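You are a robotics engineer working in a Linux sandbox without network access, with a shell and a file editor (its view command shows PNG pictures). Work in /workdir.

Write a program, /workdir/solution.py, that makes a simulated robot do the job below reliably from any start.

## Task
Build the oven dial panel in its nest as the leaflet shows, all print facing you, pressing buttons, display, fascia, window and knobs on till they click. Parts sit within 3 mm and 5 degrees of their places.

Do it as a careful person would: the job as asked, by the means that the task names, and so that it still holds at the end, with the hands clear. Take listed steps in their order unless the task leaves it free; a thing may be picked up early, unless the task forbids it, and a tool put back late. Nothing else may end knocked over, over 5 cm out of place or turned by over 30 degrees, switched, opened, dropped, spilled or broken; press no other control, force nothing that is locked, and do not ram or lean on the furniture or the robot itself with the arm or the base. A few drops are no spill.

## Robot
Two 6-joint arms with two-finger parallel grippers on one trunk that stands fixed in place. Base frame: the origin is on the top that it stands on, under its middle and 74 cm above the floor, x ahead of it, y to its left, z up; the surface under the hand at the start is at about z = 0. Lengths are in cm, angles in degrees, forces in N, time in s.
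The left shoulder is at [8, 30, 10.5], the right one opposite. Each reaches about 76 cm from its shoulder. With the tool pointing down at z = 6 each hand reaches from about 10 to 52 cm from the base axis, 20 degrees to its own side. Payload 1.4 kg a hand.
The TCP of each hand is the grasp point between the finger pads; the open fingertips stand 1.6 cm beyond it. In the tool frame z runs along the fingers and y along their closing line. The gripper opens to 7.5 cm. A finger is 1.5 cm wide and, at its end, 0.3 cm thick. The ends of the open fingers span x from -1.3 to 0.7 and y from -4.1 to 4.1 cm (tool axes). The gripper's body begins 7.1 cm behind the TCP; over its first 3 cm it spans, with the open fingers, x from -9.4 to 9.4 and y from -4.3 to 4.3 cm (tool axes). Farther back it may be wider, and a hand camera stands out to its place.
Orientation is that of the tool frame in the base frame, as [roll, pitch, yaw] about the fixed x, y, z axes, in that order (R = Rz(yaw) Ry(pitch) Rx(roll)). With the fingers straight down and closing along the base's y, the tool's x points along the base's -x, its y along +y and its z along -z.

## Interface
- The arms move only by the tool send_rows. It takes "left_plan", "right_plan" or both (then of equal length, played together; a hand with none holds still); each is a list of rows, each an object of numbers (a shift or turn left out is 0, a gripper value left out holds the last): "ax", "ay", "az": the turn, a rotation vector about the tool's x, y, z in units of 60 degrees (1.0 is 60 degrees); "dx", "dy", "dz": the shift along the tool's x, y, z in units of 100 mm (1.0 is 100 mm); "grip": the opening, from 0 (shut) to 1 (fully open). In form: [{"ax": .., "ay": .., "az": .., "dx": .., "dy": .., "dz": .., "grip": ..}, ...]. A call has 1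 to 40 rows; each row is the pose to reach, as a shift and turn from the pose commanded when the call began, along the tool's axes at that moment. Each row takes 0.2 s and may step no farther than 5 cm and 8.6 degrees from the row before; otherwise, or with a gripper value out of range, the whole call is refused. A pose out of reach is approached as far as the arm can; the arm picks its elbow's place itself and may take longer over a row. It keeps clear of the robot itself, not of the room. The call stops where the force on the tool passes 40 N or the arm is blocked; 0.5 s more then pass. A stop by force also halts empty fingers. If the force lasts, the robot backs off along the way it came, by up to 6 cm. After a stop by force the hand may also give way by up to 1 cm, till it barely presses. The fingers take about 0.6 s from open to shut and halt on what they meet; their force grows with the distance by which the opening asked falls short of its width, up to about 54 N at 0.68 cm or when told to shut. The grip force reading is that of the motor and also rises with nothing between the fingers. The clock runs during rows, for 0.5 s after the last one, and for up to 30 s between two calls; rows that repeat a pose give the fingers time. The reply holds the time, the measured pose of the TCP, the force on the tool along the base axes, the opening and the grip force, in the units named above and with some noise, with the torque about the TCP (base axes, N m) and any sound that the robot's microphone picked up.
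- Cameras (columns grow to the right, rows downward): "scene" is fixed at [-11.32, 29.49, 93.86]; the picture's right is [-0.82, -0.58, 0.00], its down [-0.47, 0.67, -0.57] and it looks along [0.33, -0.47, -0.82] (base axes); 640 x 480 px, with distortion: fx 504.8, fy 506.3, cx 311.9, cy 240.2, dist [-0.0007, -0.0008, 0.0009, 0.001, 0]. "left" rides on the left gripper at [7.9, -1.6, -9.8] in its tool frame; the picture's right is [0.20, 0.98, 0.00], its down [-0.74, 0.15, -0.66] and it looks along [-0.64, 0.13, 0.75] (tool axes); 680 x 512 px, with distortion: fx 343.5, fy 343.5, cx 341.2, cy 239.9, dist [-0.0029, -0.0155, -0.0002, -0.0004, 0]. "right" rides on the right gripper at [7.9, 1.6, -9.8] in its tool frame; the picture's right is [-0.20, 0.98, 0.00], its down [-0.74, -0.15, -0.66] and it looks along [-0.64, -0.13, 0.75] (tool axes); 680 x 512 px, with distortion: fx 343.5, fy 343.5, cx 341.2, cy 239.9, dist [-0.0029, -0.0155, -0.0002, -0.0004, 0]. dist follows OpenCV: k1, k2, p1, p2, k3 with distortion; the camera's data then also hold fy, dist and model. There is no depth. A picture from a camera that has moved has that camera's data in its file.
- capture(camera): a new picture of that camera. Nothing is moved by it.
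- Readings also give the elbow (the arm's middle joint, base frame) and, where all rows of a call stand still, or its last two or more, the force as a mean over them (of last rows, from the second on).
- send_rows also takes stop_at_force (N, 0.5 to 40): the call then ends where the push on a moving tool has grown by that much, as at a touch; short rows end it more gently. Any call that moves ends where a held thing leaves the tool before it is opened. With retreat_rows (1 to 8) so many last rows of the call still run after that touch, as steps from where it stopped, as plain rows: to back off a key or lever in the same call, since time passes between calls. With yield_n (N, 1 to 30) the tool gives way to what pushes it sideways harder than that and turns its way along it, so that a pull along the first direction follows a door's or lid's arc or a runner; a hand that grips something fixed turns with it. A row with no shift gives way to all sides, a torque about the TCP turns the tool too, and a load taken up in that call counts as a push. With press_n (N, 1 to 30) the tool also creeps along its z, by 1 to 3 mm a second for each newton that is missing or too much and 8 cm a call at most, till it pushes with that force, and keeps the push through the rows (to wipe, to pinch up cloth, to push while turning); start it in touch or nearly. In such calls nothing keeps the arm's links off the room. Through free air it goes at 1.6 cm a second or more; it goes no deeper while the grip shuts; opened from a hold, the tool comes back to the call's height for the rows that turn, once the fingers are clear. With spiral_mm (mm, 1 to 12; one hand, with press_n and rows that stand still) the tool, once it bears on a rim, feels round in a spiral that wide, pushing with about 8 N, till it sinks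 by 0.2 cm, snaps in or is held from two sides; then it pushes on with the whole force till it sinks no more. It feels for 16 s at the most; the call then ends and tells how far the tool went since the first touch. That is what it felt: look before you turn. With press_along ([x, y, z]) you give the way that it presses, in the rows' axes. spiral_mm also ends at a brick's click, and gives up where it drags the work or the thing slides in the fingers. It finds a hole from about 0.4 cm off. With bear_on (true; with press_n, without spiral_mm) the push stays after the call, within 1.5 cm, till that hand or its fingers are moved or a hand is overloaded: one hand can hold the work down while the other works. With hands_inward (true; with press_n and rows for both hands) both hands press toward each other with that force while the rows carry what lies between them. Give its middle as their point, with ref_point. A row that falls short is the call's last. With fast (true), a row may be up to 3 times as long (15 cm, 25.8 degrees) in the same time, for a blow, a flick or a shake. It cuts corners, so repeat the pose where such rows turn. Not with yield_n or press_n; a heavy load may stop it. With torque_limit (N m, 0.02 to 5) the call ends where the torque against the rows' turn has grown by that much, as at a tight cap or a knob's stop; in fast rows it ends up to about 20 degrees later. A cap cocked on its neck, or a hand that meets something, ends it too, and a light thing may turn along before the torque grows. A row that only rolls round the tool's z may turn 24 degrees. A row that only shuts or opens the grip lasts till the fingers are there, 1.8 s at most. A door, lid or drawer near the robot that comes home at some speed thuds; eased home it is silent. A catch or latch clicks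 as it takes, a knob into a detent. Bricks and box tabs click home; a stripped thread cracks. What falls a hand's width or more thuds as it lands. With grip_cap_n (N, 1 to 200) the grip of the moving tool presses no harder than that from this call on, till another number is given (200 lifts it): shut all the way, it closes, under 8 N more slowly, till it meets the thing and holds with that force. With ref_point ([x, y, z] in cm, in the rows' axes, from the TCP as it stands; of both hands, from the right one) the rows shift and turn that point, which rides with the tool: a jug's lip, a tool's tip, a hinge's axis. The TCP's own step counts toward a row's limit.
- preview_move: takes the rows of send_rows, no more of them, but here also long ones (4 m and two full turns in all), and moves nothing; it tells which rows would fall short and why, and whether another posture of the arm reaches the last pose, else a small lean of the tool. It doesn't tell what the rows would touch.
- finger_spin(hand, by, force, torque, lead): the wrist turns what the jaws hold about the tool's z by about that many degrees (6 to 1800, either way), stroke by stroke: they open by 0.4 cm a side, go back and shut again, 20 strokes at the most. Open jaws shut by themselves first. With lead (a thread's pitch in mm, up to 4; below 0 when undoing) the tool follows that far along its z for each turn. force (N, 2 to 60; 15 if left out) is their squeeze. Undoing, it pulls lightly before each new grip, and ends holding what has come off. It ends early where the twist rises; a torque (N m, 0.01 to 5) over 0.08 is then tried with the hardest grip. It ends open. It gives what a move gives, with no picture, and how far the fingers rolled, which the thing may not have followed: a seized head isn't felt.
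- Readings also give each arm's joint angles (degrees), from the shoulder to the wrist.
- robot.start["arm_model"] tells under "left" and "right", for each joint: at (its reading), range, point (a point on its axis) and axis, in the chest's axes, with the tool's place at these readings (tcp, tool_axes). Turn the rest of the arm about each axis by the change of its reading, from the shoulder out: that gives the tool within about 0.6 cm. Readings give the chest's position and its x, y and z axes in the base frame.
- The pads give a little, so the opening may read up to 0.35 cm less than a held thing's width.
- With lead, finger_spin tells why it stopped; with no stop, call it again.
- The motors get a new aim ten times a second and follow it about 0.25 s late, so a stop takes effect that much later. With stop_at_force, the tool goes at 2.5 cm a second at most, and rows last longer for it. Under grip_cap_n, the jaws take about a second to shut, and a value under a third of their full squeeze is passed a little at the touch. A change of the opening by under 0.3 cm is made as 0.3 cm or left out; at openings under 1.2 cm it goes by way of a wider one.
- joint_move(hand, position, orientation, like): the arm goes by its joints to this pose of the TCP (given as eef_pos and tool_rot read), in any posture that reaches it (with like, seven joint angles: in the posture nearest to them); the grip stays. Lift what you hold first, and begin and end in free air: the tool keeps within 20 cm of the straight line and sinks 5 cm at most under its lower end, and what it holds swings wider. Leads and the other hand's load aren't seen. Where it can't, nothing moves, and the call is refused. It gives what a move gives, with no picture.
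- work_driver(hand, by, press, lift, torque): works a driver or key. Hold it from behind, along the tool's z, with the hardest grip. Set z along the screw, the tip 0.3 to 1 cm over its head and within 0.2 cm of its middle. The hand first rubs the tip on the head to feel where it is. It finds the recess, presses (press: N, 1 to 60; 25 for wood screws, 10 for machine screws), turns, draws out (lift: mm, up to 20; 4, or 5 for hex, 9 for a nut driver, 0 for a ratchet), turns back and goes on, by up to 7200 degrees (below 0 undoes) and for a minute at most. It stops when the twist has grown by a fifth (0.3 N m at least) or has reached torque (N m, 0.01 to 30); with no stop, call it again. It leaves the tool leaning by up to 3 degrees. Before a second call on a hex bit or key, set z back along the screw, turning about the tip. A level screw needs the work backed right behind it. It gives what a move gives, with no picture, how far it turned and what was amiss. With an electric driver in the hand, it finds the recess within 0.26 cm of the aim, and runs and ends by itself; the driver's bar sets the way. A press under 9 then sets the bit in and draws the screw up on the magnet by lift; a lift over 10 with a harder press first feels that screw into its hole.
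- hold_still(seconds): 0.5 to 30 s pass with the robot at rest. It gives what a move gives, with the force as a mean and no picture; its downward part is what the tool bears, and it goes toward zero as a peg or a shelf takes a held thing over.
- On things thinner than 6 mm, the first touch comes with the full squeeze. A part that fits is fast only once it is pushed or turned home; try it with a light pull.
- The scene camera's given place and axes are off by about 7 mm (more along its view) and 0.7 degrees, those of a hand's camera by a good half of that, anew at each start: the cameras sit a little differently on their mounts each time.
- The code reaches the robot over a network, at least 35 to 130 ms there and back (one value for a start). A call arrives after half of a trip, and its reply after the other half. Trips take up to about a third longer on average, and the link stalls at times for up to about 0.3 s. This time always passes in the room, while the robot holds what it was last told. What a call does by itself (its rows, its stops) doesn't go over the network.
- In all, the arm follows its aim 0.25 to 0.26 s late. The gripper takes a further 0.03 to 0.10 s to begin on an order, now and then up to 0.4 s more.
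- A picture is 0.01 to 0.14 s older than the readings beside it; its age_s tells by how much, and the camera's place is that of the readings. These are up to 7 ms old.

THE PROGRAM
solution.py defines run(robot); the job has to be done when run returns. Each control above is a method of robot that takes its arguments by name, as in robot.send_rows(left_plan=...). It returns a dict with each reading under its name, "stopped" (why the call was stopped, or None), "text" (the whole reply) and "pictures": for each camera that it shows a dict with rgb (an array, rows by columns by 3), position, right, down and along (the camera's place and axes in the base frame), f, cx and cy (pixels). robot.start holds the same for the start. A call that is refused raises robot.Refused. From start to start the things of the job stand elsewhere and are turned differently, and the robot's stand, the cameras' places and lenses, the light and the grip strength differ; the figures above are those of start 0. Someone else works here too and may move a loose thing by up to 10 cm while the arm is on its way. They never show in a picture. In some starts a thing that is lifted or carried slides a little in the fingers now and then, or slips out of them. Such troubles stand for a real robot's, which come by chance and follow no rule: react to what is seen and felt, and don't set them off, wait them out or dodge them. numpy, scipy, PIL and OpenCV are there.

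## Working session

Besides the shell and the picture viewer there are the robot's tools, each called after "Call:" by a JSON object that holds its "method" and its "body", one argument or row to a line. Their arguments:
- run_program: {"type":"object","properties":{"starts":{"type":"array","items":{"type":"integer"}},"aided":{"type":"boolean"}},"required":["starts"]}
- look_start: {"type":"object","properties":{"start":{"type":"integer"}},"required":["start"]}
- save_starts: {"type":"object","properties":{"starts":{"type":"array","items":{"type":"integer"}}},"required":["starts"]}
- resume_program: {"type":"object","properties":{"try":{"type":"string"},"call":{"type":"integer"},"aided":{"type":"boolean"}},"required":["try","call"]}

Start 0 reads:
clock: 0.0
left_eef_pos: [39.68, 29.54, 12.16]
left_tool_rot: [-179.6, -0.5, -180.0]
left_wrist_force: [-0.1, 0.0, -1.1]
left_moment: [0.03, 0.02, -0.06]
left_gripper_width: 7.5
left_grip_force: 0.1
left_joint angles: [0.5, 24.8, 0.0, 75.1, 80.6, 89.6, 0.5]
left_elbow: [19.09, 29.88, 34.5]
right_eef_pos: [8.63, -63.94, 12.56]
right_tool_rot: [-179.5, -0.4, 179.7]
right_wrist_force: [-0.6, 0.1, 0.2]
right_moment: [0.0, 0.02, 0.0]
right_gripper_width: 7.5
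right_grip_force: 0.0
right_joint angles: [-78.1, 16.0, 0.0, 86.2, 77.4, 90.5, -77.8]
right_elbow: [7.89, -39.1, 35.9]
chest position: [-0.01, -0.01, 10.5]
chest axes: [[1.0, 0.0, 0.0], [0.0, 1.0, 0.0], [0.0, 0.0, 1.0]]
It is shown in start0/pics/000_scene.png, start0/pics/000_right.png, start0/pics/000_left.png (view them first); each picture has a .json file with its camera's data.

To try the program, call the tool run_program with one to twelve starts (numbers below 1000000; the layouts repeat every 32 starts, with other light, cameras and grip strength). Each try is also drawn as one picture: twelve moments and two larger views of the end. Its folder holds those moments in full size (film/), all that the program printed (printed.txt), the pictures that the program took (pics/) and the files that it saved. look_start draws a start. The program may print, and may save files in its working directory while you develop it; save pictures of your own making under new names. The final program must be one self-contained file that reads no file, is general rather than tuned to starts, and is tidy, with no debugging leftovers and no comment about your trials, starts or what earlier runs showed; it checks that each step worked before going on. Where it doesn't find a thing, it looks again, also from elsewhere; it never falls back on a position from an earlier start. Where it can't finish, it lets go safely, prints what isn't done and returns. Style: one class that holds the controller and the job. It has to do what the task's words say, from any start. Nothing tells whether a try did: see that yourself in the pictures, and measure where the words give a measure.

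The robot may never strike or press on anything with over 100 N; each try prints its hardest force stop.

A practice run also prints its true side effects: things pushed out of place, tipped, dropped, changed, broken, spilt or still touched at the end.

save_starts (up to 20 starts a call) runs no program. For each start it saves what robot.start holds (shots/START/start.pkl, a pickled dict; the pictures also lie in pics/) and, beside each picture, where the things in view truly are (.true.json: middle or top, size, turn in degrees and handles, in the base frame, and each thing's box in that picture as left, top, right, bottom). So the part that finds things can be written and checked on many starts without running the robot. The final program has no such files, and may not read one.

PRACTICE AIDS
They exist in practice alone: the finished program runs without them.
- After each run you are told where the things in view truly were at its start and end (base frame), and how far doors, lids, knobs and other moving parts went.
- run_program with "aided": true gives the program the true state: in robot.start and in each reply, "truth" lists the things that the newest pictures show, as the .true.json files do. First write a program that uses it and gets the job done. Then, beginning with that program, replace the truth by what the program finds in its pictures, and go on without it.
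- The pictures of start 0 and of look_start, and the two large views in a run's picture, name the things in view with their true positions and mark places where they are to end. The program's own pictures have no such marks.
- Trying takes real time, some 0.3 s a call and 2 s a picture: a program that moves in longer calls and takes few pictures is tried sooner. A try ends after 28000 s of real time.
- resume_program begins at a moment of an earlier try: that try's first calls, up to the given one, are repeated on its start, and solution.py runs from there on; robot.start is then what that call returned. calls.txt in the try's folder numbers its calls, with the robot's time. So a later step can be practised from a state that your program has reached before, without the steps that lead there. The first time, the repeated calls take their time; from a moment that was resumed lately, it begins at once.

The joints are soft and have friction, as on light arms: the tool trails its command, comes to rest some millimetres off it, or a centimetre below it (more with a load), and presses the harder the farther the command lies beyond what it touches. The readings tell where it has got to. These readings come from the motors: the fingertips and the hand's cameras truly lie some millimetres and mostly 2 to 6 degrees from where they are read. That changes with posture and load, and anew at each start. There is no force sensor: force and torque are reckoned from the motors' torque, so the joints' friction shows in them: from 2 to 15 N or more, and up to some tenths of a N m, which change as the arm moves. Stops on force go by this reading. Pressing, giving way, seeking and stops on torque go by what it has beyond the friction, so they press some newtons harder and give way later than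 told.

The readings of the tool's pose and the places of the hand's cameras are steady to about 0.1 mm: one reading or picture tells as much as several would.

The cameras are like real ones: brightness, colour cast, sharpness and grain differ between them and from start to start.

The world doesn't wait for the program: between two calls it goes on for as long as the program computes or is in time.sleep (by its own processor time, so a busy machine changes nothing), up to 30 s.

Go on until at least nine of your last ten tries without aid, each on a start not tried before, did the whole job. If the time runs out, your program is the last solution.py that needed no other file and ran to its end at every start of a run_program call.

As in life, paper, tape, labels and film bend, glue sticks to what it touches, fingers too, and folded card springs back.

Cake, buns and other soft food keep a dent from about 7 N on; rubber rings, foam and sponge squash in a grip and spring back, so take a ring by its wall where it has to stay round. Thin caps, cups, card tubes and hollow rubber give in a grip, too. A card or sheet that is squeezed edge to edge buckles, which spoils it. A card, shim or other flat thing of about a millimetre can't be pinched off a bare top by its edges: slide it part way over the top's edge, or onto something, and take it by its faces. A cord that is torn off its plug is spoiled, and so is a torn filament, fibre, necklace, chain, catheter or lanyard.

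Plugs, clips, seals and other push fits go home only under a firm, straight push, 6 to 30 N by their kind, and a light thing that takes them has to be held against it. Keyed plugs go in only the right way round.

```bash
cd /workdir; ls -laR . | head -50; for f in start0/pics/*.json; do echo $f; cat $f; echo; done; nproc; free -g; python3 -c "import cv2, scipy, numpy; print(cv2.__version__, scipy.__version__, numpy.__version__)"; pip list 2>/dev/null
```

```text
.:
total 16
drwxr-xr-x  4 agent agent 4096 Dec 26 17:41 .
drwxr-xr-x 22 root  root  4096 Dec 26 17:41 ..
drwxr-xr-x  2 agent agent 4096 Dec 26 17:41 pics
drwxr-xr-x  3 agent agent 4096 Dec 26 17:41 start0

./pics:
total 8
drwxr-xr-x 2 agent agent 4096 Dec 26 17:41 .
drwxr-xr-x 4 agent agent 4096 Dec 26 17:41 ..

./start0:
total 12
drwxr-xr-x 3 agent agent 4096 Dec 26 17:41 .
drwxr-xr-x 4 agent agent 4096 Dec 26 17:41 ..
drwxr-xr-x 2 agent agent 4096 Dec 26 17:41 pics

./start0/pics:
total 1212
drwxr-xr-x 2 agent agent   4096 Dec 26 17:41 .
drwxr-xr-x 3 agent agent   4096 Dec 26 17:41 ..
-rw-r--r-- 1 agent agent    276 Jan  1  1970 000_left.json
-rw-r--r-- 1 agent agent 341972 Jan  1  1970 000_left.png
-rw-r--r-- 1 agent agent    277 Jan  1  1970 000_right.json
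-rw-r--r-- 1 agent agent 390363 Jan  1  1970 000_right.png
-rw-r--r-- 1 agent agent    275 Jan  1  1970 000_scene.json
-rw-r--r-- 1 agent agent 479315 Jan  1  1970 000_scene.png
start0/pics/000_left.json
{"position": [31.82, 27.95, 22.1], "right": [-0.2025, 0.9793, -0.0048], "down": [0.7443, 0.1571, 0.6491], "along": [0.6363, 0.1278, -0.7607], "f": 343.5, "cx": 341.2, "cy": 239.9, "fy": 343.5, "dist": [-0.0029, -0.0155, -0.0002, -0.0004, 0], "model": "radial", "age_s": 0.048}
start0/pics/000_right.json
{"position": [0.88, -62.19, 22.35], "right": [0.2078, 0.9781, -0.0107], "down": [0.7429, -0.1507, 0.6522], "along": [0.6364, -0.1434, -0.7579], "f": 343.5, "cx": 341.2, "cy": 239.9, "fy": 343.5, "dist": [-0.0029, -0.0155, -0.0002, -0.0004, 0], "model": "radial", "age_s": 0.05}
start0/pics/000_scene.json
{"position": [-11.32, 29.49, 93.86], "right": [-0.8169, -0.5767, 0.0], "down": [-0.4738, 0.6711, -0.5702], "along": [0.3288, -0.4658, -0.8215], "f": 504.8, "cx": 311.9, "cy": 240.2, "fy": 506.3, "dist": [-0.0007, -0.0008, 0.0009, 0.001, 0], "model": "radial", "age_s": 0.035}
2
               total        used        free      shared  buff/cache   available
Mem:               3           0           3           0           0           3
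Swap:              0           0           0
4.12.0 1.16.1 2.3.5
```

View /workdir/start0/pics/000_scene.png

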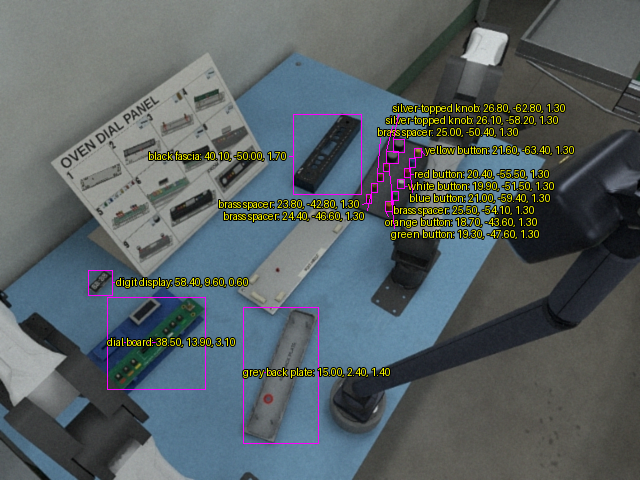

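View /workdir/start0/pics/000_left.png

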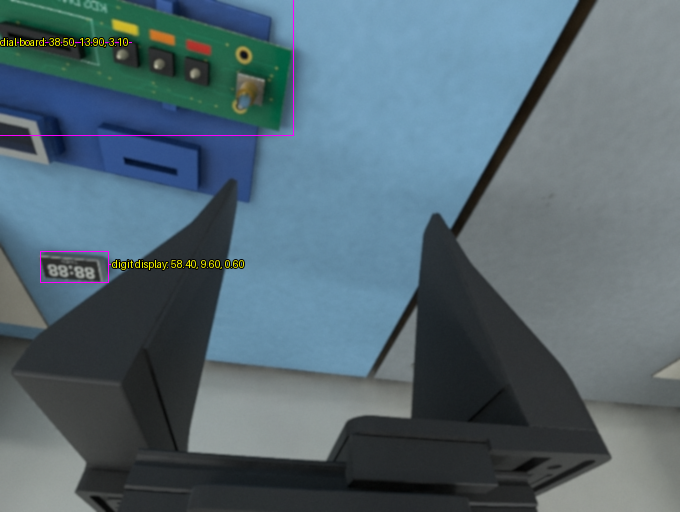

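View /workdir/start0/pics/000_right.png

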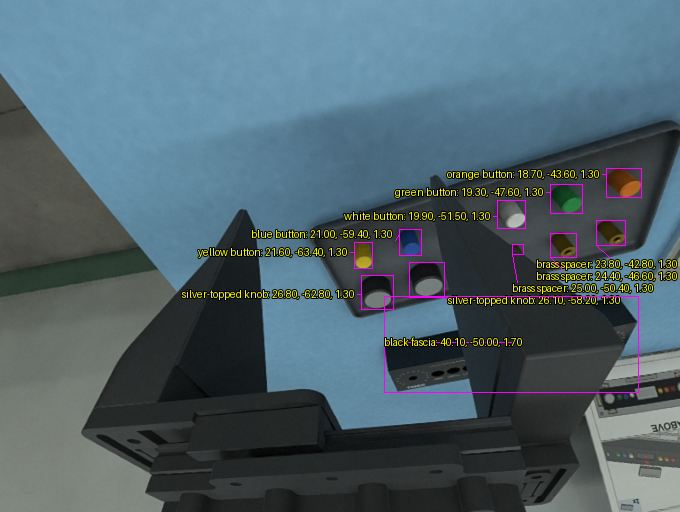

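Call:
{"method": "save_starts", "body": {
  "starts": [0,1,2,3,4,5,6,7,8,9,10,11,12,13,14,15]
}}

```text
shots/0: start.pkl, pics/000_scene.true.json, pics/000_right.true.json, pics/000_left.true.json
shots/1: start.pkl, pics/000_scene.true.json, pics/000_right.true.json, pics/000_left.true.json
shots/2: start.pkl, pics/000_scene.true.json, pics/000_right.true.json, pics/000_left.true.json
shots/3: start.pkl, pics/000_scene.true.json, pics/000_right.true.json, pics/000_left.true.json
shots/4: start.pkl, pics/000_scene.true.json, pics/000_right.true.json, pics/000_left.true.json
shots/5: start.pkl, pics/000_scene.true.json, pics/000_right.true.json, pics/000_left.true.json
shots/6: start.pkl, pics/000_scene.true.json, pics/000_right.true.json, pics/000_left.true.json
shots/7: start.pkl, pics/000_scene.true.json, pics/000_right.true.json, pics/000_left.true.json
shots/8: start.pkl, pics/000_scene.true.json, pics/000_right.true.json, pics/000_left.true.json
shots/9: start.pkl, pics/000_scene.true.json, pics/000_right.true.json, pics/000_left.true.json
shots/10: start.pkl, pics/000_scene.true.json, pics/000_right.true.json, pics/000_left.true.json
shots/11: start.pkl, pics/000_scene.true.json, pics/000_right.true.json, pics/000_left.true.json
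shots/12: start.pkl, pics/000_scene.true.json, pics/000_right.true.json, pics/000_left.true.json
shots/13: start.pkl, pics/000_scene.true.json, pics/000_right.true.json, pics/000_left.true.json
shots/14: start.pkl, pics/000_scene.true.json, pics/000_right.true.json, pics/000_left.true.json
shots/15: start.pkl, pics/000_scene.true.json, pics/000_right.true.json, pics/000_left.true.json
```

Call:
{"method": "look_start", "body": {
  "start": 1
}}

```text
clock: 0.0
left_eef_pos: [39.68, 29.55, 11.3]
left_tool_rot: [-179.6, -0.4, -180.0]
left_wrist_force: [-0.3, 0.3, 0.2]
left_moment: [0.01, -0.05, 0.0]
left_gripper_width: 7.5
left_grip_force: 0.0
left_joint angles: [0.5, 24.7, 0.0, 77.2, 78.5, 89.6, 0.5]
left_elbow: [18.99, 29.89, 34.5]
right_eef_pos: [39.85, -29.56, 12.35]
right_tool_rot: [179.6, -0.8, 179.8]
right_wrist_force: [-0.1, 1.1, -0.7]
right_moment: [0.01, -0.01, 0.01]
right_gripper_width: 7.5
right_grip_force: 0.1
right_joint angles: [0.4, 25.6, 0.0, 73.6, 81.6, 89.6, 0.6]
right_elbow: [19.39, -29.91, 34.32]
chest position: [0.01, -0.01, 10.52]
chest axes: [[1.0, 0.0, 0.0], [0.0, 1.0, 0.0], [0.0, 0.0, 1.0]]
pictures: runs/002_start1/pics/000_scene.png, runs/002_start1/pics/000_right.png, runs/002_start1/pics/000_left.png
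```

```bash
cd /workdir; ls shots/0 shots/0/pics runs/*; python3 -m json.tool shots/0/pics/000_scene.true.json | tr -d ' \n' | sed 's/},{/},\n{/g'; echo; python3 -c "
import pickle
s=pickle.load(open('shots/0/start.pkl','rb'))
for k,v in s.items():
    if k=='pictures':
        for c,p in v.items(): print(c,{a:(b if a!='rgb' else b.shape) for a,b in p.items()})
    else: print(k,repr(v))
"
```

```text
runs/002_start1:
pics

shots/0:
pics
start.pkl

shots/0/pics:
000_left.json
000_left.png
000_left.true.json
000_right.json
000_right.png
000_right.true.json
000_scene.json
000_scene.png
000_scene.true.json
{"time_s":0.0,"things":[{"name":"greybackplate","centre":[15.0,2.4,1.4],"size":[26.0,5.8,2.8],"yaw":-73.0,"tilt":0,"foot_top_z":[0.0,2.8],"box":[243,307,318,443]},
{"name":"dialboard","centre":[38.5,13.9,3.1],"size":[24.8,4.6,3.3],"yaw":-93.0,"tilt":0,"foot_top_z":[1.4,4.7],"box":[107,297,205,389]},
{"name":"brassspacer","centre":[23.8,-42.8,1.3],"size":[1.2,1.2,1.8],"yaw":-82.0,"tilt":0,"foot_top_z":[0.4,2.2],"box":[366,194,371,203]},
{"name":"brassspacer","centre":[24.4,-46.6,1.3],"size":[1.2,1.2,1.8],"yaw":-82.0,"tilt":0,"foot_top_z":[0.4,2.2],"box":[371,183,377,192]},
{"name":"brassspacer","centre":[25.0,-50.4,1.3],"size":[1.2,1.2,1.8],"yaw":-82.0,"tilt":0,"foot_top_z":[0.4,2.2],"box":[377,173,383,181]},
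{"name":"brassspacer","centre":[25.5,-54.1,1.3],"size":[1.2,1.2,1.8],"yaw":-82.0,"tilt":0,"foot_top_z":[0.4,2.2],"box":[383,163,389,171]},
{"name":"redbutton","centre":[20.4,-55.5,1.3],"size":[1.4,1.4,1.8],"yaw":-82.0,"tilt":0,"foot_top_z":[0.4,2.2],"box":[404,168,410,177]},
{"name":"orangebutton","centre":[18.7,-43.6,1.3],"size":[1.4,1.4,1.8],"yaw":-82.0,"tilt":0,"foot_top_z":[0.4,2.2],"box":[385,201,392,211]},
{"name":"yellowbutton","centre":[21.6,-63.4,1.3],"size":[1.4,1.4,1.8],"yaw":-82.0,"tilt":0,"foot_top_z":[0.4,2.2],"box":[414,148,421,157]},
{"name":"whitebutton","centre":[19.9,-51.5,1.3],"size":[1.4,1.4,1.8],"yaw":-82.0,"tilt":0,"foot_top_z":[0.4,2.2],"box":[397,179,404,188]},
{"name":"bluebutton","centre":[21.0,-59.4,1.3],"size":[1.4,1.4,1.8],"yaw":-82.0,"tilt":0,"foot_top_z":[0.4,2.2],"box":[409,158,415,167]},
{"name":"greenbutton","centre":[19.3,-47.6,1.3],"size":[1.4,1.4,1.8],"yaw":-82.0,"tilt":0,"foot_top_z":[0.4,2.2],"box":[391,191,398,200]},
{"name":"silver-toppedknob","centre":[26.1,-58.2,1.3],"size":[2.8,2.8,1.8],"yaw":-82.0,"tilt":0,"foot_top_z":[0.4,2.2],"box":[386,151,398,163]},
{"name":"silver-toppedknob","centre":[26.8,-62.8,1.3],"size":[2.8,2.8,1.8],"yaw":-82.0,"tilt":0,"foot_top_z":[0.4,2.2],"box":[393,139,404,152]},
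{"name":"digitdisplay","centre":[58.4,9.6,0.6],"size":[5.0,2.2,1.4],"yaw":-84.0,"tilt":20,"foot_top_z":[-0.5,1.6],"box":[88,270,112,295]},
{"name":"blackfascia","centre":[40.1,-50.0,1.7],"size":[26.0,5.8,3.3],"yaw":96.0,"tilt":0,"foot_top_z":[0.0,3.3],"box":[293,114,361,194]}]}
stopped None
text 'clock: 0.0\nleft_eef_pos: [39.68, 29.54, 12.16]\nleft_tool_rot: [-179.6, -0.5, -180.0]\nleft_wrist_force: [-0.1, 0.0, -1.1]\nleft_moment: [0.03, 0.02, -0.06]\nleft_gripper_width: 7.5\nleft_grip_force: 0.1\nleft_joint angles: [0.5, 24.8, 0.0, 75.1, 80.6, 89.6, 0.5]\nleft_elbow: [19.09, 29.88, 34.5]\nright_eef_pos: [8.63, -63.94, 12.56]\nright_tool_rot: [-179.5, -0.4, 179.7]\nright_wrist_force: [-0.6, 0.1, 0.2]\nright_moment: [0.0, 0.02, 0.0]\nright_gripper_width: 7.5\nright_grip_force: 0.0\nright_joint angles: [-78.1, 16.0, 0.0, 86.2, 77.4, 90.5, -77.8]\nright_elbow: [7.89, -39.1, 35.9]\nchest position: [-0.01, -0.01, 10.5]\nchest axes: [[1.0, 0.0, 0.0], [0.0, 1.0, 0.0], [0.0, 0.0, 1.0]]'
clock 0.0
left_eef_pos [39.68, 29.54, 12.16]
left_tool_rot [-179.6, -0.5, -180.0]
left_wrist_force [-0.1, 0.0, -1.1]
left_moment [0.03, 0.02, -0.06]
left_gripper_width 7.5
left_grip_force 0.1
left_joint angles [0.5, 24.8, 0.0, 75.1, 80.6, 89.6, 0.5]
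left_elbow [19.09, 29.88, 34.5]
right_eef_pos [8.63, -63.94, 12.56]
right_tool_rot [-179.5, -0.4, 179.7]
right_wrist_force [-0.6, 0.1, 0.2]
right_moment [0.0, 0.02, 0.0]
right_gripper_width 7.5
right_grip_force 0.0
right_joint angles [-78.1, 16.0, 0.0, 86.2, 77.4, 90.5, -77.8]
right_elbow [7.89, -39.1, 35.9]
chest position [-0.01, -0.01, 10.5]
chest axes [[1.0, 0.0, 0.0], [0.0, 1.0, 0.0], [0.0, 0.0, 1.0]]
scene {'position': array([-11.32,  29.49,  93.86]), 'right': array([-0.8169, -0.5767,  0.    ]), 'down': array([-0.4738,  0.6711, -0.5702]), 'along': array([ 0.3288, -0.4658, -0.8215]), 'f': 504.8, 'cx': 311.9, 'cy': 240.2, 'fy': 506.3, 'dist': array([-0.0007, -0.0008,  0.0009,  0.001 ,  0.    ]), 'model': 'radial', 'age_s': 0.035, 'rgb': (480, 640, 3)}
right {'position': array([  0.88, -62.19,  22.35]), 'right': array([ 0.2078,  0.9781, -0.0107]), 'down': array([ 0.7429, -0.1507,  0.6522]), 'along': array([ 0.6364, -0.1434, -0.7579]), 'f': 343.5, 'cx': 341.2, 'cy': 239.9, 'fy': 343.5, 'dist': array([-0.0029, -0.0155, -0.0002, -0.0004,  0.    ]), 'model': 'radial', 'age_s': 0.05, 'rgb': (512, 680, 3)}
left {'position': array([31.82, 27.95, 22.1 ]), 'right': array([-0.2025,  0.9793, -0.0048]), 'down': array([0.7443, 0.1571, 0.6491]), 'along': array([ 0.6363,  0.1278, -0.7607]), 'f': 343.5, 'cx': 341.2, 'cy': 239.9, 'fy': 343.5, 'dist': array([-0.0029, -0.0155, -0.0002, -0.0004,  0.    ]), 'model': 'radial', 'age_s': 0.048, 'rgb': (512, 680, 3)}
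arm_model {'left': {'at': [0.52, 24.82, 0.0, 75.08, 80.55, 89.62, 0.48], 'range': [[-148.0, 173.0], [-88.0, 118.0], [0.0, 0.0], [2.0, 175.0], [-88.0, 88.0], [2.0, 178.0], [-118.0, 118.0]], 'point': [[6.0, 30.0, -4.09], [8.0, 29.98, 0.0], [8.0, 29.98, 0.0], [19.08, 29.88, 23.97], [44.25, 29.65, 25.66], [48.14, 29.62, 18.23], [44.16, 29.63, 14.73]], 'axis': [[0.0, 0.0, -1.0], [0.009, 1.0, 0.0], [0.0, 0.0, 0.0], [0.009, 1.0, 0.0], [0.009, 1.0, 0.0], [0.9999, -0.009, -0.0079], [0.0079, 0.0066, 0.9999]], 'slides': [False, False, False, False, False, False, False], 'tcp': [39.66, 29.55, 1.67], 'tool_axes': [[-1.0, 0.0006, 0.0079], [0.0006, 1.0, -0.0066], [-0.0079, -0.0066, -0.9999]]}, 'right': {'at': [-78.08, 16.04, 0.0, 86.16, 77.37, 90.49, -77.78], 'range': [[-148.0, 173.0], [-88.0, 118.0], [0.0, 0.0], [2.0, 175.0], [-88.0, 88.0], [2.0, 178.0], [-118.0, 118.0]], 'point': [[6.0, -30.0, -4.09], [6.42, -31.96, 0.0], [6.42, -31.96, 0.0], [7.92, -39.09, 25.38], [13.13, -63.77, 26.06], [13.96, -67.69, 18.69], [13.12, -63.85, 15.13]], 'axis': [[0.0, 0.0, 1.0], [0.9784, 0.2065, 0.0], [0.0, 0.0, 0.0], [0.9784, 0.2065, 0.0], [0.9784, 0.2065, 0.0], [-0.2065, 0.9784, -0.0076], [-0.0068, -0.0092, -0.9999]], 'slides': [False, False, False, False, False, False, False], 'tcp': [8.63, -63.95, 2.07], 'tool_axes': [[-1.0, 0.0053, 0.0068], [0.0052, 0.9999, -0.0093], [-0.0068, -0.0092, -0.9999]]}}
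```

View /workdir/runs/002_start1/pics/000_scene.png

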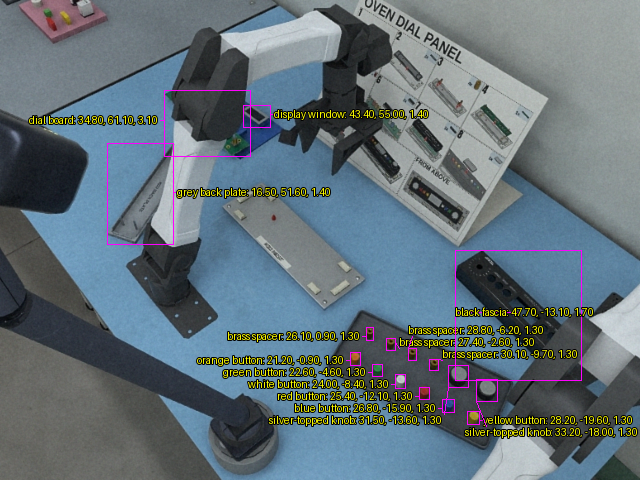

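Call:
{"method": "save_starts", "body": {
  "starts": [16,17,18,19,20,21,22,23,24,25,26,27,28,29,30,31]
}}

```text
shots/16: start.pkl, pics/000_scene.true.json, pics/000_right.true.json, pics/000_left.true.json
shots/17: start.pkl, pics/000_scene.true.json, pics/000_right.true.json, pics/000_left.true.json
shots/18: start.pkl, pics/000_scene.true.json, pics/000_right.true.json, pics/000_left.true.json
shots/19: start.pkl, pics/000_scene.true.json, pics/000_right.true.json, pics/000_left.true.json
shots/20: start.pkl, pics/000_scene.true.json, pics/000_right.true.json, pics/000_left.true.json
shots/21: start.pkl, pics/000_scene.true.json, pics/000_right.true.json, pics/000_left.true.json
shots/22: start.pkl, pics/000_scene.true.json, pics/000_right.true.json, pics/000_left.true.json
shots/23: start.pkl, pics/000_scene.true.json, pics/000_right.true.json, pics/000_left.true.json
shots/24: start.pkl, pics/000_scene.true.json, pics/000_right.true.json, pics/000_left.true.json
shots/25: start.pkl, pics/000_scene.true.json, pics/000_right.true.json, pics/000_left.true.json
shots/26: start.pkl, pics/000_scene.true.json, pics/000_right.true.json, pics/000_left.true.json
shots/27: start.pkl, pics/000_scene.true.json, pics/000_right.true.json, pics/000_left.true.json
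shots/28: start.pkl, pics/000_scene.true.json, pics/000_right.true.json, pics/000_left.true.json
shots/29: start.pkl, pics/000_scene.true.json, pics/000_right.true.json, pics/000_left.true.json
shots/30: start.pkl, pics/000_scene.true.json, pics/000_right.true.json, pics/000_left.true.json
shots/31: start.pkl, pics/000_scene.true.json, pics/000_right.true.json, pics/000_left.true.json
```

```bash
cd /workdir; mkdir -p dev view; cat > dev/mont.py <<'E'
import cv2, numpy as np
for k in range(4):
    ims=[]
    for s in range(k*8,k*8+8):
        im=cv2.imread(f'shots/{s}/pics/000_scene.png')
        import pickle
        im=pickle.load(open(f'shots/{s}/start.pkl','rb'))['pictures']['scene']['rgb'][:,:,::-1].copy()
        cv2.putText(im,str(s),(5,25),0,0.9,(0,255,255),2)
        ims.append(im)
    ims.append(np.zeros_like(ims[0]))
    M=np.vstack([np.hstack(ims[i*3:i*3+3]) for i in range(3)])
    cv2.imwrite(f'view/m{k}.png',M)
E
python3 dev/mont.py
python3 - <<'E'
import json,pickle
for s in range(32):
    st=pickle.load(open(f'/workdir/shots/{s}/start.pkl','rb'))
    th={}
    for c in ['scene','left','right']:
        for t in json.load(open(f'/workdir/shots/{s}/pics/000_{c}.true.json'))['things']:
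            th[(t['name'],tuple(t['centre']))]=t
    print('==',s,st['left_eef_pos'],st['right_eef_pos'],st['pictures']['scene']['position'],len(th))
    for (n,c),t in th.items():
        if 'button' in n or 'spacer' in n: continue
        print('   ',n,c,t['size'],t['yaw'],t['tilt'])
E
```

```text
== 0 [39.68, 29.54, 12.16] [8.63, -63.94, 12.56] [-11.32  29.49  93.86] 16
    grey back plate (15.0, 2.4, 1.4) [26.0, 5.8, 2.8] -73.0 0
    dial board (38.5, 13.9, 3.1) [24.8, 4.6, 3.3] -93.0 0
    silver-topped knob (26.1, -58.2, 1.3) [2.8, 2.8, 1.8] -82.0 0
    silver-topped knob (26.8, -62.8, 1.3) [2.8, 2.8, 1.8] -82.0 0
    digit display (58.4, 9.6, 0.6) [5.0, 2.2, 1.4] -84.0 20
    black fascia (40.1, -50.0, 1.7) [26.0, 5.8, 3.3] 96.0 0
== 1 [39.68, 29.55, 11.3] [39.85, -29.56, 12.35] [-15.65 -33.95  96.5 ] 16
    grey back plate (16.5, 51.6, 1.4) [26.0, 5.8, 2.8] -151.0 0
    dial board (34.8, 61.1, 3.1) [24.8, 4.6, 3.3] -89.0 0
    silver-topped knob (31.5, -13.6, 1.3) [2.8, 2.8, 1.8] -70.0 0
    silver-topped knob (33.2, -18.0, 1.3) [2.8, 2.8, 1.8] -70.0 0
    black fascia (47.7, -13.1, 1.7) [26.0, 5.8, 3.3] 85.0 0
    display window (43.4, 55.0, 1.4) [5.8, 3.0, 0.9] -85.0 0
== 2 [39.62, 29.57, 12.08] [39.66, -29.57, 12.41] [-35.06 -43.77  76.69] 16
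    grey back plate (16.6, 50.6, 1.4) [26.0, 5.8, 2.8] 136.0 0
    dial board (43.0, 68.0, 1.9) [24.8, 4.6, 3.3] 169.0 5
    silver-topped knob (28.3, -13.4, 1.3) [2.8, 2.8, 1.8] -69.0 0
    silver-topped knob (30.0, -17.8, 1.3) [2.8, 2.8, 1.8] -69.0 0
    black fascia (50.9, -15.4, 1.7) [26.0, 5.8, 3.3] -66.0 0
    display window (40.0, 50.2, 1.4) [5.8, 3.0, 0.9] -91.0 0
== 3 [39.27, 29.51, 12.34] [39.22, -29.56, 12.62] [-37.4  -55.    45.27] 16
    grey back plate (27.7, 60.1, 1.4) [26.0, 5.8, 2.8] 93.0 0
    dial board (29.6, 36.0, 3.1) [24.8, 4.6, 3.3] -144.0 0
    silver-topped knob (20.0, -3.5, 1.3) [2.8, 2.8, 1.8] -73.0 0
    silver-topped knob (21.4, -8.0, 1.3) [2.8, 2.8, 1.8] -73.0 0
    digit display (9.8, 56.3, 0.6) [5.0, 2.2, 1.4] -37.0 20
    black fascia (40.6, -1.6, 1.7) [26.0, 5.8, 3.3] -82.0 0
    display window (43.3, 50.0, 1.4) [5.8, 3.0, 0.9] -90.0 0
== 4 [39.72, 29.52, 12.12] [39.71, -29.59, 12.43] [-15.47 -30.16  91.24] 16
    grey back plate (17.9, 48.2, 1.4) [26.0, 5.8, 2.8] -110.0 0
    dial board (35.2, 45.4, 3.1) [24.8, 4.6, 3.3] -88.0 0
    silver-topped knob (26.3, -23.4, 1.3) [2.8, 2.8, 1.8] -83.0 0
    digit display (45.2, 55.6, 0.8) [5.0, 2.2, 1.4] 170.0 24
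    black fascia (38.7, -14.5, 1.7) [26.0, 5.8, 3.3] -90.0 0
    display window (42.1, 41.1, 1.4) [5.8, 3.0, 0.9] -88.0 0
    board rest (38.2, 45.5, 0.7) [22.0, 12.4, 1.4] -88.0 0
== 5 [39.65, 29.54, 11.43] [16.02, -53.96, 12.96] [  14.45 -106.17   47.4 ] 16
    grey back plate (21.2, 12.9, 1.4) [26.0, 5.8, 2.8] 63.0 0
    dial board (46.9, 24.9, 1.9) [24.8, 4.6, 3.3] -65.0 6
    silver-topped knob (31.0, -56.9, 1.3) [2.8, 2.8, 1.8] -89.0 0
    silver-topped knob (31.1, -61.6, 1.3) [2.8, 2.8, 1.8] -89.0 0
    digit display (40.8, -19.5, 0.6) [5.0, 2.2, 1.4] 69.0 20
    black fascia (41.6, -47.3, 1.7) [26.0, 5.8, 3.3] -87.0 0
== 6 [39.74, 29.58, 12.73] [39.67, -29.59, 12.42] [-10.04  -2.97  61.76] 16
    grey back plate (21.8, 10.4, 1.4) [26.0, 5.8, 2.8] -70.0 0
    dial board (23.9, -19.1, 2.7) [24.8, 4.6, 3.3] -155.0 5
    silver-topped knob (19.5, -62.7, 1.3) [2.8, 2.8, 1.8] -93.0 0
    silver-topped knob (19.3, -67.4, 1.3) [2.8, 2.8, 1.8] -93.0 0
    digit display (62.8, 7.7, 0.6) [5.0, 2.2, 1.4] 121.0 20
    black fascia (46.3, -66.1, 1.7) [26.0, 5.8, 3.3] -140.0 0
== 7 [39.65, 29.53, 12.76] [39.66, -29.62, 12.41] [ -5.77 -87.19  41.02] 16
    grey back plate (18.2, 45.6, 1.4) [26.0, 5.8, 2.8] -77.0 0
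    dial board (21.8, 15.7, 2.3) [24.8, 4.6, 3.3] 133.0 4
    silver-topped knob (24.9, -25.9, 1.3) [2.8, 2.8, 1.8] -90.0 0
    silver-topped knob (24.9, -30.6, 1.3) [2.8, 2.8, 1.8] -90.0 0
    digit display (30.9, 31.6, 0.8) [5.0, 2.2, 1.4] 85.0 4
    black fascia (47.7, -26.0, 1.7) [26.0, 5.8, 3.3] -69.0 0
== 8 [39.58, 29.53, 12.31] [39.23, -29.59, 12.72] [-23.01 -43.61  79.18] 16
    grey back plate (15.6, 56.1, 1.4) [26.0, 5.8, 2.8] 132.0 0
    dial board (26.6, 32.8, 2.9) [24.8, 4.6, 3.3] 15.0 8
    silver-topped knob (30.3, -11.9, 1.3) [2.8, 2.8, 1.8] -92.0 0
    silver-topped knob (30.1, -16.6, 1.3) [2.8, 2.8, 1.8] -92.0 0
    digit display (34.1, 54.3, 0.9) [5.0, 2.2, 1.4] 37.0 20
    black fascia (40.4, -10.0, 1.7) [26.0, 5.8, 3.3] -93.0 0
== 9 [39.59, 29.61, 12.05] [39.71, -29.57, 12.4] [-37.6  -39.74  69.28] 16
    grey back plate (10.9, 50.7, 1.4) [26.0, 5.8, 2.8] 116.0 0
    dial board (50.3, 59.6, 1.7) [24.8, 4.6, 3.3] 88.0 0
    silver-topped knob (25.2, -15.4, 1.3) [2.8, 2.8, 1.8] -102.0 0
    silver-topped knob (24.3, -20.0, 1.3) [2.8, 2.8, 1.8] -102.0 0
    digit display (35.2, 36.6, 0.8) [5.0, 2.2, 1.4] 18.0 17
    black fascia (52.2, -8.5, 1.7) [26.0, 5.8, 3.3] 163.0 0
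== 10 [39.6, 29.6, 11.87] [8.61, -63.98, 12.7] [-33.56 114.18 119.17] 16
    grey back plate (21.1, 11.5, 1.4) [26.0, 5.8, 2.8] -103.0 0
    dial board (34.6, 12.3, 3.1) [24.8, 4.6, 3.3] -92.0 0
    silver-topped knob (27.4, -55.7, 1.3) [2.8, 2.8, 1.8] -70.0 0
    silver-topped knob (29.0, -60.1, 1.3) [2.8, 2.8, 1.8] -70.0 0
    black fascia (42.6, -49.9, 1.7) [26.0, 5.8, 3.3] -102.0 0
    display window (41.2, 7.5, 1.4) [5.8, 3.0, 0.9] -92.0 0
== 11 [39.77, 29.6, 10.65] [39.24, -29.59, 12.76] [-12.79 -35.96  90.24] 16
    grey back plate (14.5, 57.1, 1.4) [26.0, 5.8, 2.8] 79.0 0
    dial board (27.4, 36.4, 3.1) [24.8, 4.6, 3.3] -177.0 0
    silver-topped knob (19.3, -12.1, 1.3) [2.8, 2.8, 1.8] -119.0 0
    silver-topped knob (17.0, -16.2, 1.3) [2.8, 2.8, 1.8] -119.0 0
    digit display (39.5, 60.7, 0.8) [5.0, 2.2, 1.4] 90.0 35
    black fascia (47.7, -9.6, 1.7) [26.0, 5.8, 3.3] 3.0 0
== 12 [39.68, 29.5, 12.96] [39.65, -29.51, 12.43] [ -8.52 -43.3   84.07] 16
    grey back plate (19.4, 62.0, 1.4) [26.0, 5.8, 2.8] 97.0 0
    dial board (32.0, 33.5, 3.0) [24.8, 4.6, 3.3] -171.0 14
    silver-topped knob (20.1, -12.5, 1.3) [2.8, 2.8, 1.8] -101.0 0
    silver-topped knob (19.2, -17.1, 1.3) [2.8, 2.8, 1.8] -101.0 0
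    black fascia (52.0, -8.8, 1.7) [26.0, 5.8, 3.3] 13.0 0
    display window (42.2, 54.4, 1.4) [5.8, 3.0, 0.9] -92.0 0
== 13 [39.76, 29.5, 12.06] [39.65, -29.54, 12.45] [-12.25 -39.21  96.4 ] 16
    grey back plate (17.2, 46.5, 1.4) [26.0, 5.8, 2.8] -98.0 0
    dial board (37.3, 58.6, 3.1) [24.8, 4.6, 3.3] -78.0 0
    silver-topped knob (30.1, -15.7, 1.3) [2.8, 2.8, 1.8] -90.0 0
    silver-topped knob (30.0, -20.4, 1.3) [2.8, 2.8, 1.8] -90.0 0
    digit display (41.9, 21.0, 0.6) [5.0, 2.2, 1.4] 123.0 20
    black fascia (52.4, -15.9, 1.7) [26.0, 5.8, 3.3] -52.0 0
== 14 [39.57, 29.53, 12.56] [38.75, -22.04, 12.44] [ -61.96 -101.93  102.37] 16
    grey back plate (16.1, 7.2, 1.4) [26.0, 5.8, 2.8] 90.0 0
    dial board (31.3, 14.8, 1.9) [24.8, 4.6, 3.3] 72.0 5
    silver-topped knob (27.7, -61.9, 1.3) [2.8, 2.8, 1.8] -88.0 0
    silver-topped knob (27.8, -66.6, 1.3) [2.8, 2.8, 1.8] -88.0 0
    digit display (11.7, -13.6, 0.6) [5.0, 2.2, 1.4] 161.0 20
    black fascia (16.6, -78.3, 1.7) [26.0, 5.8, 3.3] -2.0 0
== 15 [39.75, 29.53, 12.15] [39.73, -29.62, 12.47] [-65.47 114.58  52.56] 16
    grey back plate (17.8, 49.5, 1.4) [26.0, 5.8, 2.8] 73.0 0
    dial board (33.5, 47.7, 3.1) [24.8, 4.6, 3.3] -92.0 0
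    silver-topped knob (26.6, -24.7, 1.3) [2.8, 2.8, 1.8] -93.0 0
    silver-topped knob (26.4, -29.4, 1.3) [2.8, 2.8, 1.8] -93.0 0
    digit display (50.8, 48.1, 0.6) [5.0, 2.2, 1.4] 118.0 20
    black fascia (53.0, -25.7, 1.7) [26.0, 5.8, 3.3] 82.0 0
== 16 [39.68, 29.54, 11.76] [39.79, -29.59, 12.37] [-18.7  -37.08  87.09] 16
    grey back plate (26.5, 56.0, 1.4) [26.0, 5.8, 2.8] -90.0 0
    dial board (17.6, 53.8, 1.7) [24.8, 4.6, 3.3] -101.0 0
    silver-topped knob (25.2, -8.7, 1.3) [2.8, 2.8, 1.8] -62.0 0
    silver-topped knob (27.5, -12.8, 1.3) [2.8, 2.8, 1.8] -62.0 0
    digit display (37.6, 46.5, 1.3) [5.0, 2.2, 1.4] 96.0 9
    black fascia (45.7, -10.7, 1.7) [26.0, 5.8, 3.3] 136.0 0
== 17 [39.81, 29.54, 11.45] [39.62, -29.61, 12.39] [  1.86 113.4   50.28] 16
    grey back plate (19.2, 8.5, 1.4) [26.0, 5.8, 2.8] 107.0 0
    dial board (32.6, 7.8, 3.1) [24.8, 4.6, 3.3] -91.0 0
    silver-topped knob (22.7, -58.0, 1.3) [2.8, 2.8, 1.8] -60.0 0
    silver-topped knob (25.1, -62.1, 1.3) [2.8, 2.8, 1.8] -60.0 0
    digit display (54.6, 12.6, 0.6) [5.0, 2.2, 1.4] 112.0 20
    black fascia (43.7, -56.4, 1.7) [26.0, 5.8, 3.3] -121.0 0
== 18 [39.6, 29.51, 12.1] [39.71, -29.57, 12.45] [-36.19  86.97 118.56] 16
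    grey back plate (18.4, 52.9, 1.4) [26.0, 5.8, 2.8] -102.0 0
    dial board (46.2, 57.3, 2.6) [24.8, 4.6, 3.3] 161.0 15
    silver-topped knob (31.1, -23.9, 1.3) [2.8, 2.8, 1.8] -92.0 0
    silver-topped knob (31.0, -28.6, 1.3) [2.8, 2.8, 1.8] -92.0 0
    digit display (38.1, 32.3, 0.6) [5.0, 2.2, 1.4] 113.0 20
    black fascia (46.4, -22.7, 1.7) [26.0, 5.8, 3.3] -80.0 0
== 19 [39.7, 29.55, 12.61] [6.97, -57.13, 12.2] [-120.09 -181.08   60.74] 16
    grey back plate (21.8, 17.9, 1.4) [26.0, 5.8, 2.8] 90.0 0
    dial board (35.7, 16.3, 3.1) [24.8, 4.6, 3.3] -91.0 0
    silver-topped knob (20.0, -53.6, 1.3) [2.8, 2.8, 1.8] -92.0 0
    silver-topped knob (19.9, -58.3, 1.3) [2.8, 2.8, 1.8] -92.0 0
    digit display (47.5, 27.0, 0.6) [5.0, 2.2, 1.4] 148.0 20
    black fascia (36.1, -39.1, 1.7) [26.0, 5.8, 3.3] -117.0 0
== 20 [39.68, 29.55, 12.74] [39.65, -29.62, 12.39] [-8.11  2.58 63.59] 16
    grey back plate (17.8, 48.5, 1.4) [26.0, 5.8, 2.8] 73.0 0
    dial board (35.1, 48.8, 3.1) [24.8, 4.6, 3.3] -84.0 0
    silver-topped knob (32.8, -25.8, 1.3) [2.8, 2.8, 1.8] -94.0 0
    silver-topped knob (32.5, -30.5, 1.3) [2.8, 2.8, 1.8] -94.0 0
    digit display (54.4, 41.8, 0.6) [5.0, 2.2, 1.4] -81.0 20
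    black fascia (52.1, -23.3, 1.7) [26.0, 5.8, 3.3] 70.0 0
== 21 [39.7, 29.51, 12.39] [39.69, -29.59, 12.42] [ -20.38 -113.86   39.57] 16
    grey back plate (14.7, -4.4, 1.4) [26.0, 5.8, 2.8] -94.0 0
    dial board (37.2, 4.1, 3.1) [24.8, 4.6, 3.3] -96.0 0
    silver-topped knob (21.6, -64.0, 1.3) [2.8, 2.8, 1.8] -85.0 0
    silver-topped knob (22.0, -68.7, 1.3) [2.8, 2.8, 1.8] -85.0 0
    digit display (51.0, 17.7, 0.6) [5.0, 2.2, 1.4] -54.0 20
    black fascia (35.7, -61.9, 1.7) [26.0, 5.8, 3.3] 115.0 0
== 22 [39.18, 29.54, 12.32] [39.79, -29.72, 12.42] [-60.82 -74.08  87.88] 16
    grey back plate (16.2, 60.3, 1.4) [26.0, 5.8, 2.8] 59.0 0
    dial board (31.6, 32.8, 2.9) [24.8, 4.6, 3.3] 149.0 7
    silver-topped knob (26.4, -12.2, 1.3) [2.8, 2.8, 1.8] -101.0 0
    silver-topped knob (25.5, -16.8, 1.3) [2.8, 2.8, 1.8] -101.0 0
    digit display (40.9, 58.8, 0.9) [5.0, 2.2, 1.4] -55.0 20
    black fascia (43.8, -20.8, 1.7) [26.0, 5.8, 3.3] -99.0 0
== 23 [39.7, 29.56, 12.76] [39.63, -29.55, 12.42] [-26.83 -45.91  71.26] 16
    grey back plate (16.8, 58.5, 1.4) [26.0, 5.8, 2.8] -66.0 0
    dial board (33.3, 22.2, 2.8) [24.8, 4.6, 3.3] -104.0 9
    silver-topped knob (20.6, -10.7, 1.3) [2.8, 2.8, 1.8] -84.0 0
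    silver-topped knob (21.1, -15.3, 1.3) [2.8, 2.8, 1.8] -84.0 0
    digit display (53.7, 62.6, 0.6) [5.0, 2.2, 1.4] 160.0 20
    black fascia (43.6, -6.1, 1.7) [26.0, 5.8, 3.3] 95.0 0
== 24 [39.7, 29.55, 12.76] [16.13, -54.14, 12.39] [-27.07  78.43 114.75] 16
    grey back plate (14.6, 2.7, 1.4) [26.0, 5.8, 2.8] -93.0 0
    dial board (30.3, 30.3, 3.1) [24.8, 4.6, 3.3] -77.0 0
    silver-topped knob (27.4, -45.7, 1.3) [2.8, 2.8, 1.8] -81.0 0
    silver-topped knob (28.2, -50.3, 1.3) [2.8, 2.8, 1.8] -81.0 0
    digit display (60.2, 23.4, 0.6) [5.0, 2.2, 1.4] 174.0 20
    black fascia (50.1, -44.7, 1.7) [26.0, 5.8, 3.3] 12.0 0
== 25 [39.67, 29.6, 12.07] [39.65, -29.57, 12.42] [ -0.88  38.62 109.58] 16
    grey back plate (18.2, 55.6, 1.4) [26.0, 5.8, 2.8] 94.0 0
    dial board (35.5, 56.0, 3.1) [24.8, 4.6, 3.3] -89.0 0
    silver-topped knob (21.4, -13.3, 1.3) [2.8, 2.8, 1.8] -105.0 0
    silver-topped knob (20.2, -17.8, 1.3) [2.8, 2.8, 1.8] -105.0 0
    digit display (53.4, 56.4, 0.6) [5.0, 2.2, 1.4] -103.0 20
    black fascia (44.9, -5.1, 1.7) [26.0, 5.8, 3.3] -142.0 0
== 26 [39.62, 29.7, 12.69] [16.12, -54.26, 12.76] [ -39.74 -131.87   38.15] 16
    grey back plate (17.4, 18.5, 1.4) [26.0, 5.8, 2.8] 93.0 0
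    dial board (41.0, 24.4, 2.5) [24.8, 4.6, 3.3] -21.0 14
    silver-topped knob (25.6, -52.8, 1.3) [2.8, 2.8, 1.8] -99.0 0
    silver-topped knob (24.9, -57.5, 1.3) [2.8, 2.8, 1.8] -99.0 0
    digit display (31.0, -2.1, 1.6) [5.0, 2.2, 1.4] -137.0 6
    black fascia (52.1, -51.1, 1.7) [26.0, 5.8, 3.3] -165.0 0
== 27 [39.67, 29.54, 12.84] [39.78, -29.56, 12.47] [-12.76   3.11 111.38] 16
    grey back plate (23.0, 45.1, 1.4) [26.0, 5.8, 2.8] -66.0 0
    dial board (26.0, 17.0, 2.5) [24.8, 4.6, 3.3] -18.0 0
    silver-topped knob (26.0, -25.2, 1.3) [2.8, 2.8, 1.8] -89.0 0
    silver-topped knob (26.1, -29.9, 1.3) [2.8, 2.8, 1.8] -89.0 0
    digit display (44.0, 59.1, 0.8) [5.0, 2.2, 1.4] -119.0 24
    black fascia (40.3, -19.7, 1.7) [26.0, 5.8, 3.3] -67.0 0
== 28 [39.62, 29.55, 13.0] [39.72, -29.56, 12.86] [-46.49 -99.79 117.87] 16
    grey back plate (19.6, 10.5, 1.4) [26.0, 5.8, 2.8] -73.0 0
    dial board (42.3, 16.9, 1.9) [24.8, 4.6, 3.3] -171.0 3
    silver-topped knob (21.7, -56.1, 1.3) [2.8, 2.8, 1.8] -61.0 0
    silver-topped knob (23.9, -60.2, 1.3) [2.8, 2.8, 1.8] -61.0 0
    digit display (22.0, -12.1, 0.6) [5.0, 2.2, 1.4] -67.0 25
    black fascia (45.3, -66.9, 1.7) [26.0, 5.8, 3.3] -89.0 0
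== 29 [39.66, 29.53, 12.56] [39.68, -29.55, 12.45] [   7.19 -121.36   52.63] 16
    grey back plate (22.5, 7.1, 1.4) [26.0, 5.8, 2.8] -76.0 0
    dial board (22.0, -20.2, 2.3) [24.8, 4.6, 3.3] 124.0 4
    silver-topped knob (19.7, -66.4, 1.3) [2.8, 2.8, 1.8] -118.0 0
    silver-topped knob (17.5, -70.5, 1.3) [2.8, 2.8, 1.8] -118.0 0
    digit display (33.1, 2.5, 1.3) [5.0, 2.2, 1.4] -62.0 7
    black fascia (53.1, -60.3, 1.7) [26.0, 5.8, 3.3] 53.0 0
== 30 [39.76, 29.57, 12.59] [39.75, -29.54, 12.4] [-29.8  -44.9   71.92] 16
    grey back plate (10.3, 57.0, 1.4) [26.0, 5.8, 2.8] -58.0 0
    dial board (38.1, 58.6, 3.1) [24.8, 4.6, 3.3] -96.0 0
    silver-topped knob (22.6, -15.7, 1.3) [2.8, 2.8, 1.8] -95.0 0
    silver-topped knob (22.2, -20.3, 1.3) [2.8, 2.8, 1.8] -95.0 0
    digit display (35.0, 31.5, 0.6) [5.0, 2.2, 1.4] 115.0 19
    black fascia (45.8, -10.3, 1.7) [26.0, 5.8, 3.3] 20.0 0
== 31 [39.62, 29.57, 11.99] [39.84, -29.56, 12.39] [-16.82 -97.47  67.98] 16
    grey back plate (22.6, 7.3, 1.4) [26.0, 5.8, 2.8] -101.0 0
    dial board (35.2, 6.8, 3.1) [24.8, 4.6, 3.3] -90.0 0
    silver-topped knob (28.8, -62.1, 1.3) [2.8, 2.8, 1.8] -77.0 0
    silver-topped knob (29.8, -66.7, 1.3) [2.8, 2.8, 1.8] -77.0 0
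    digit display (45.2, 15.6, 0.8) [5.0, 2.2, 1.4] -22.0 19
    black fascia (40.8, -56.6, 1.7) [26.0, 5.8, 3.3] -86.0 0
```

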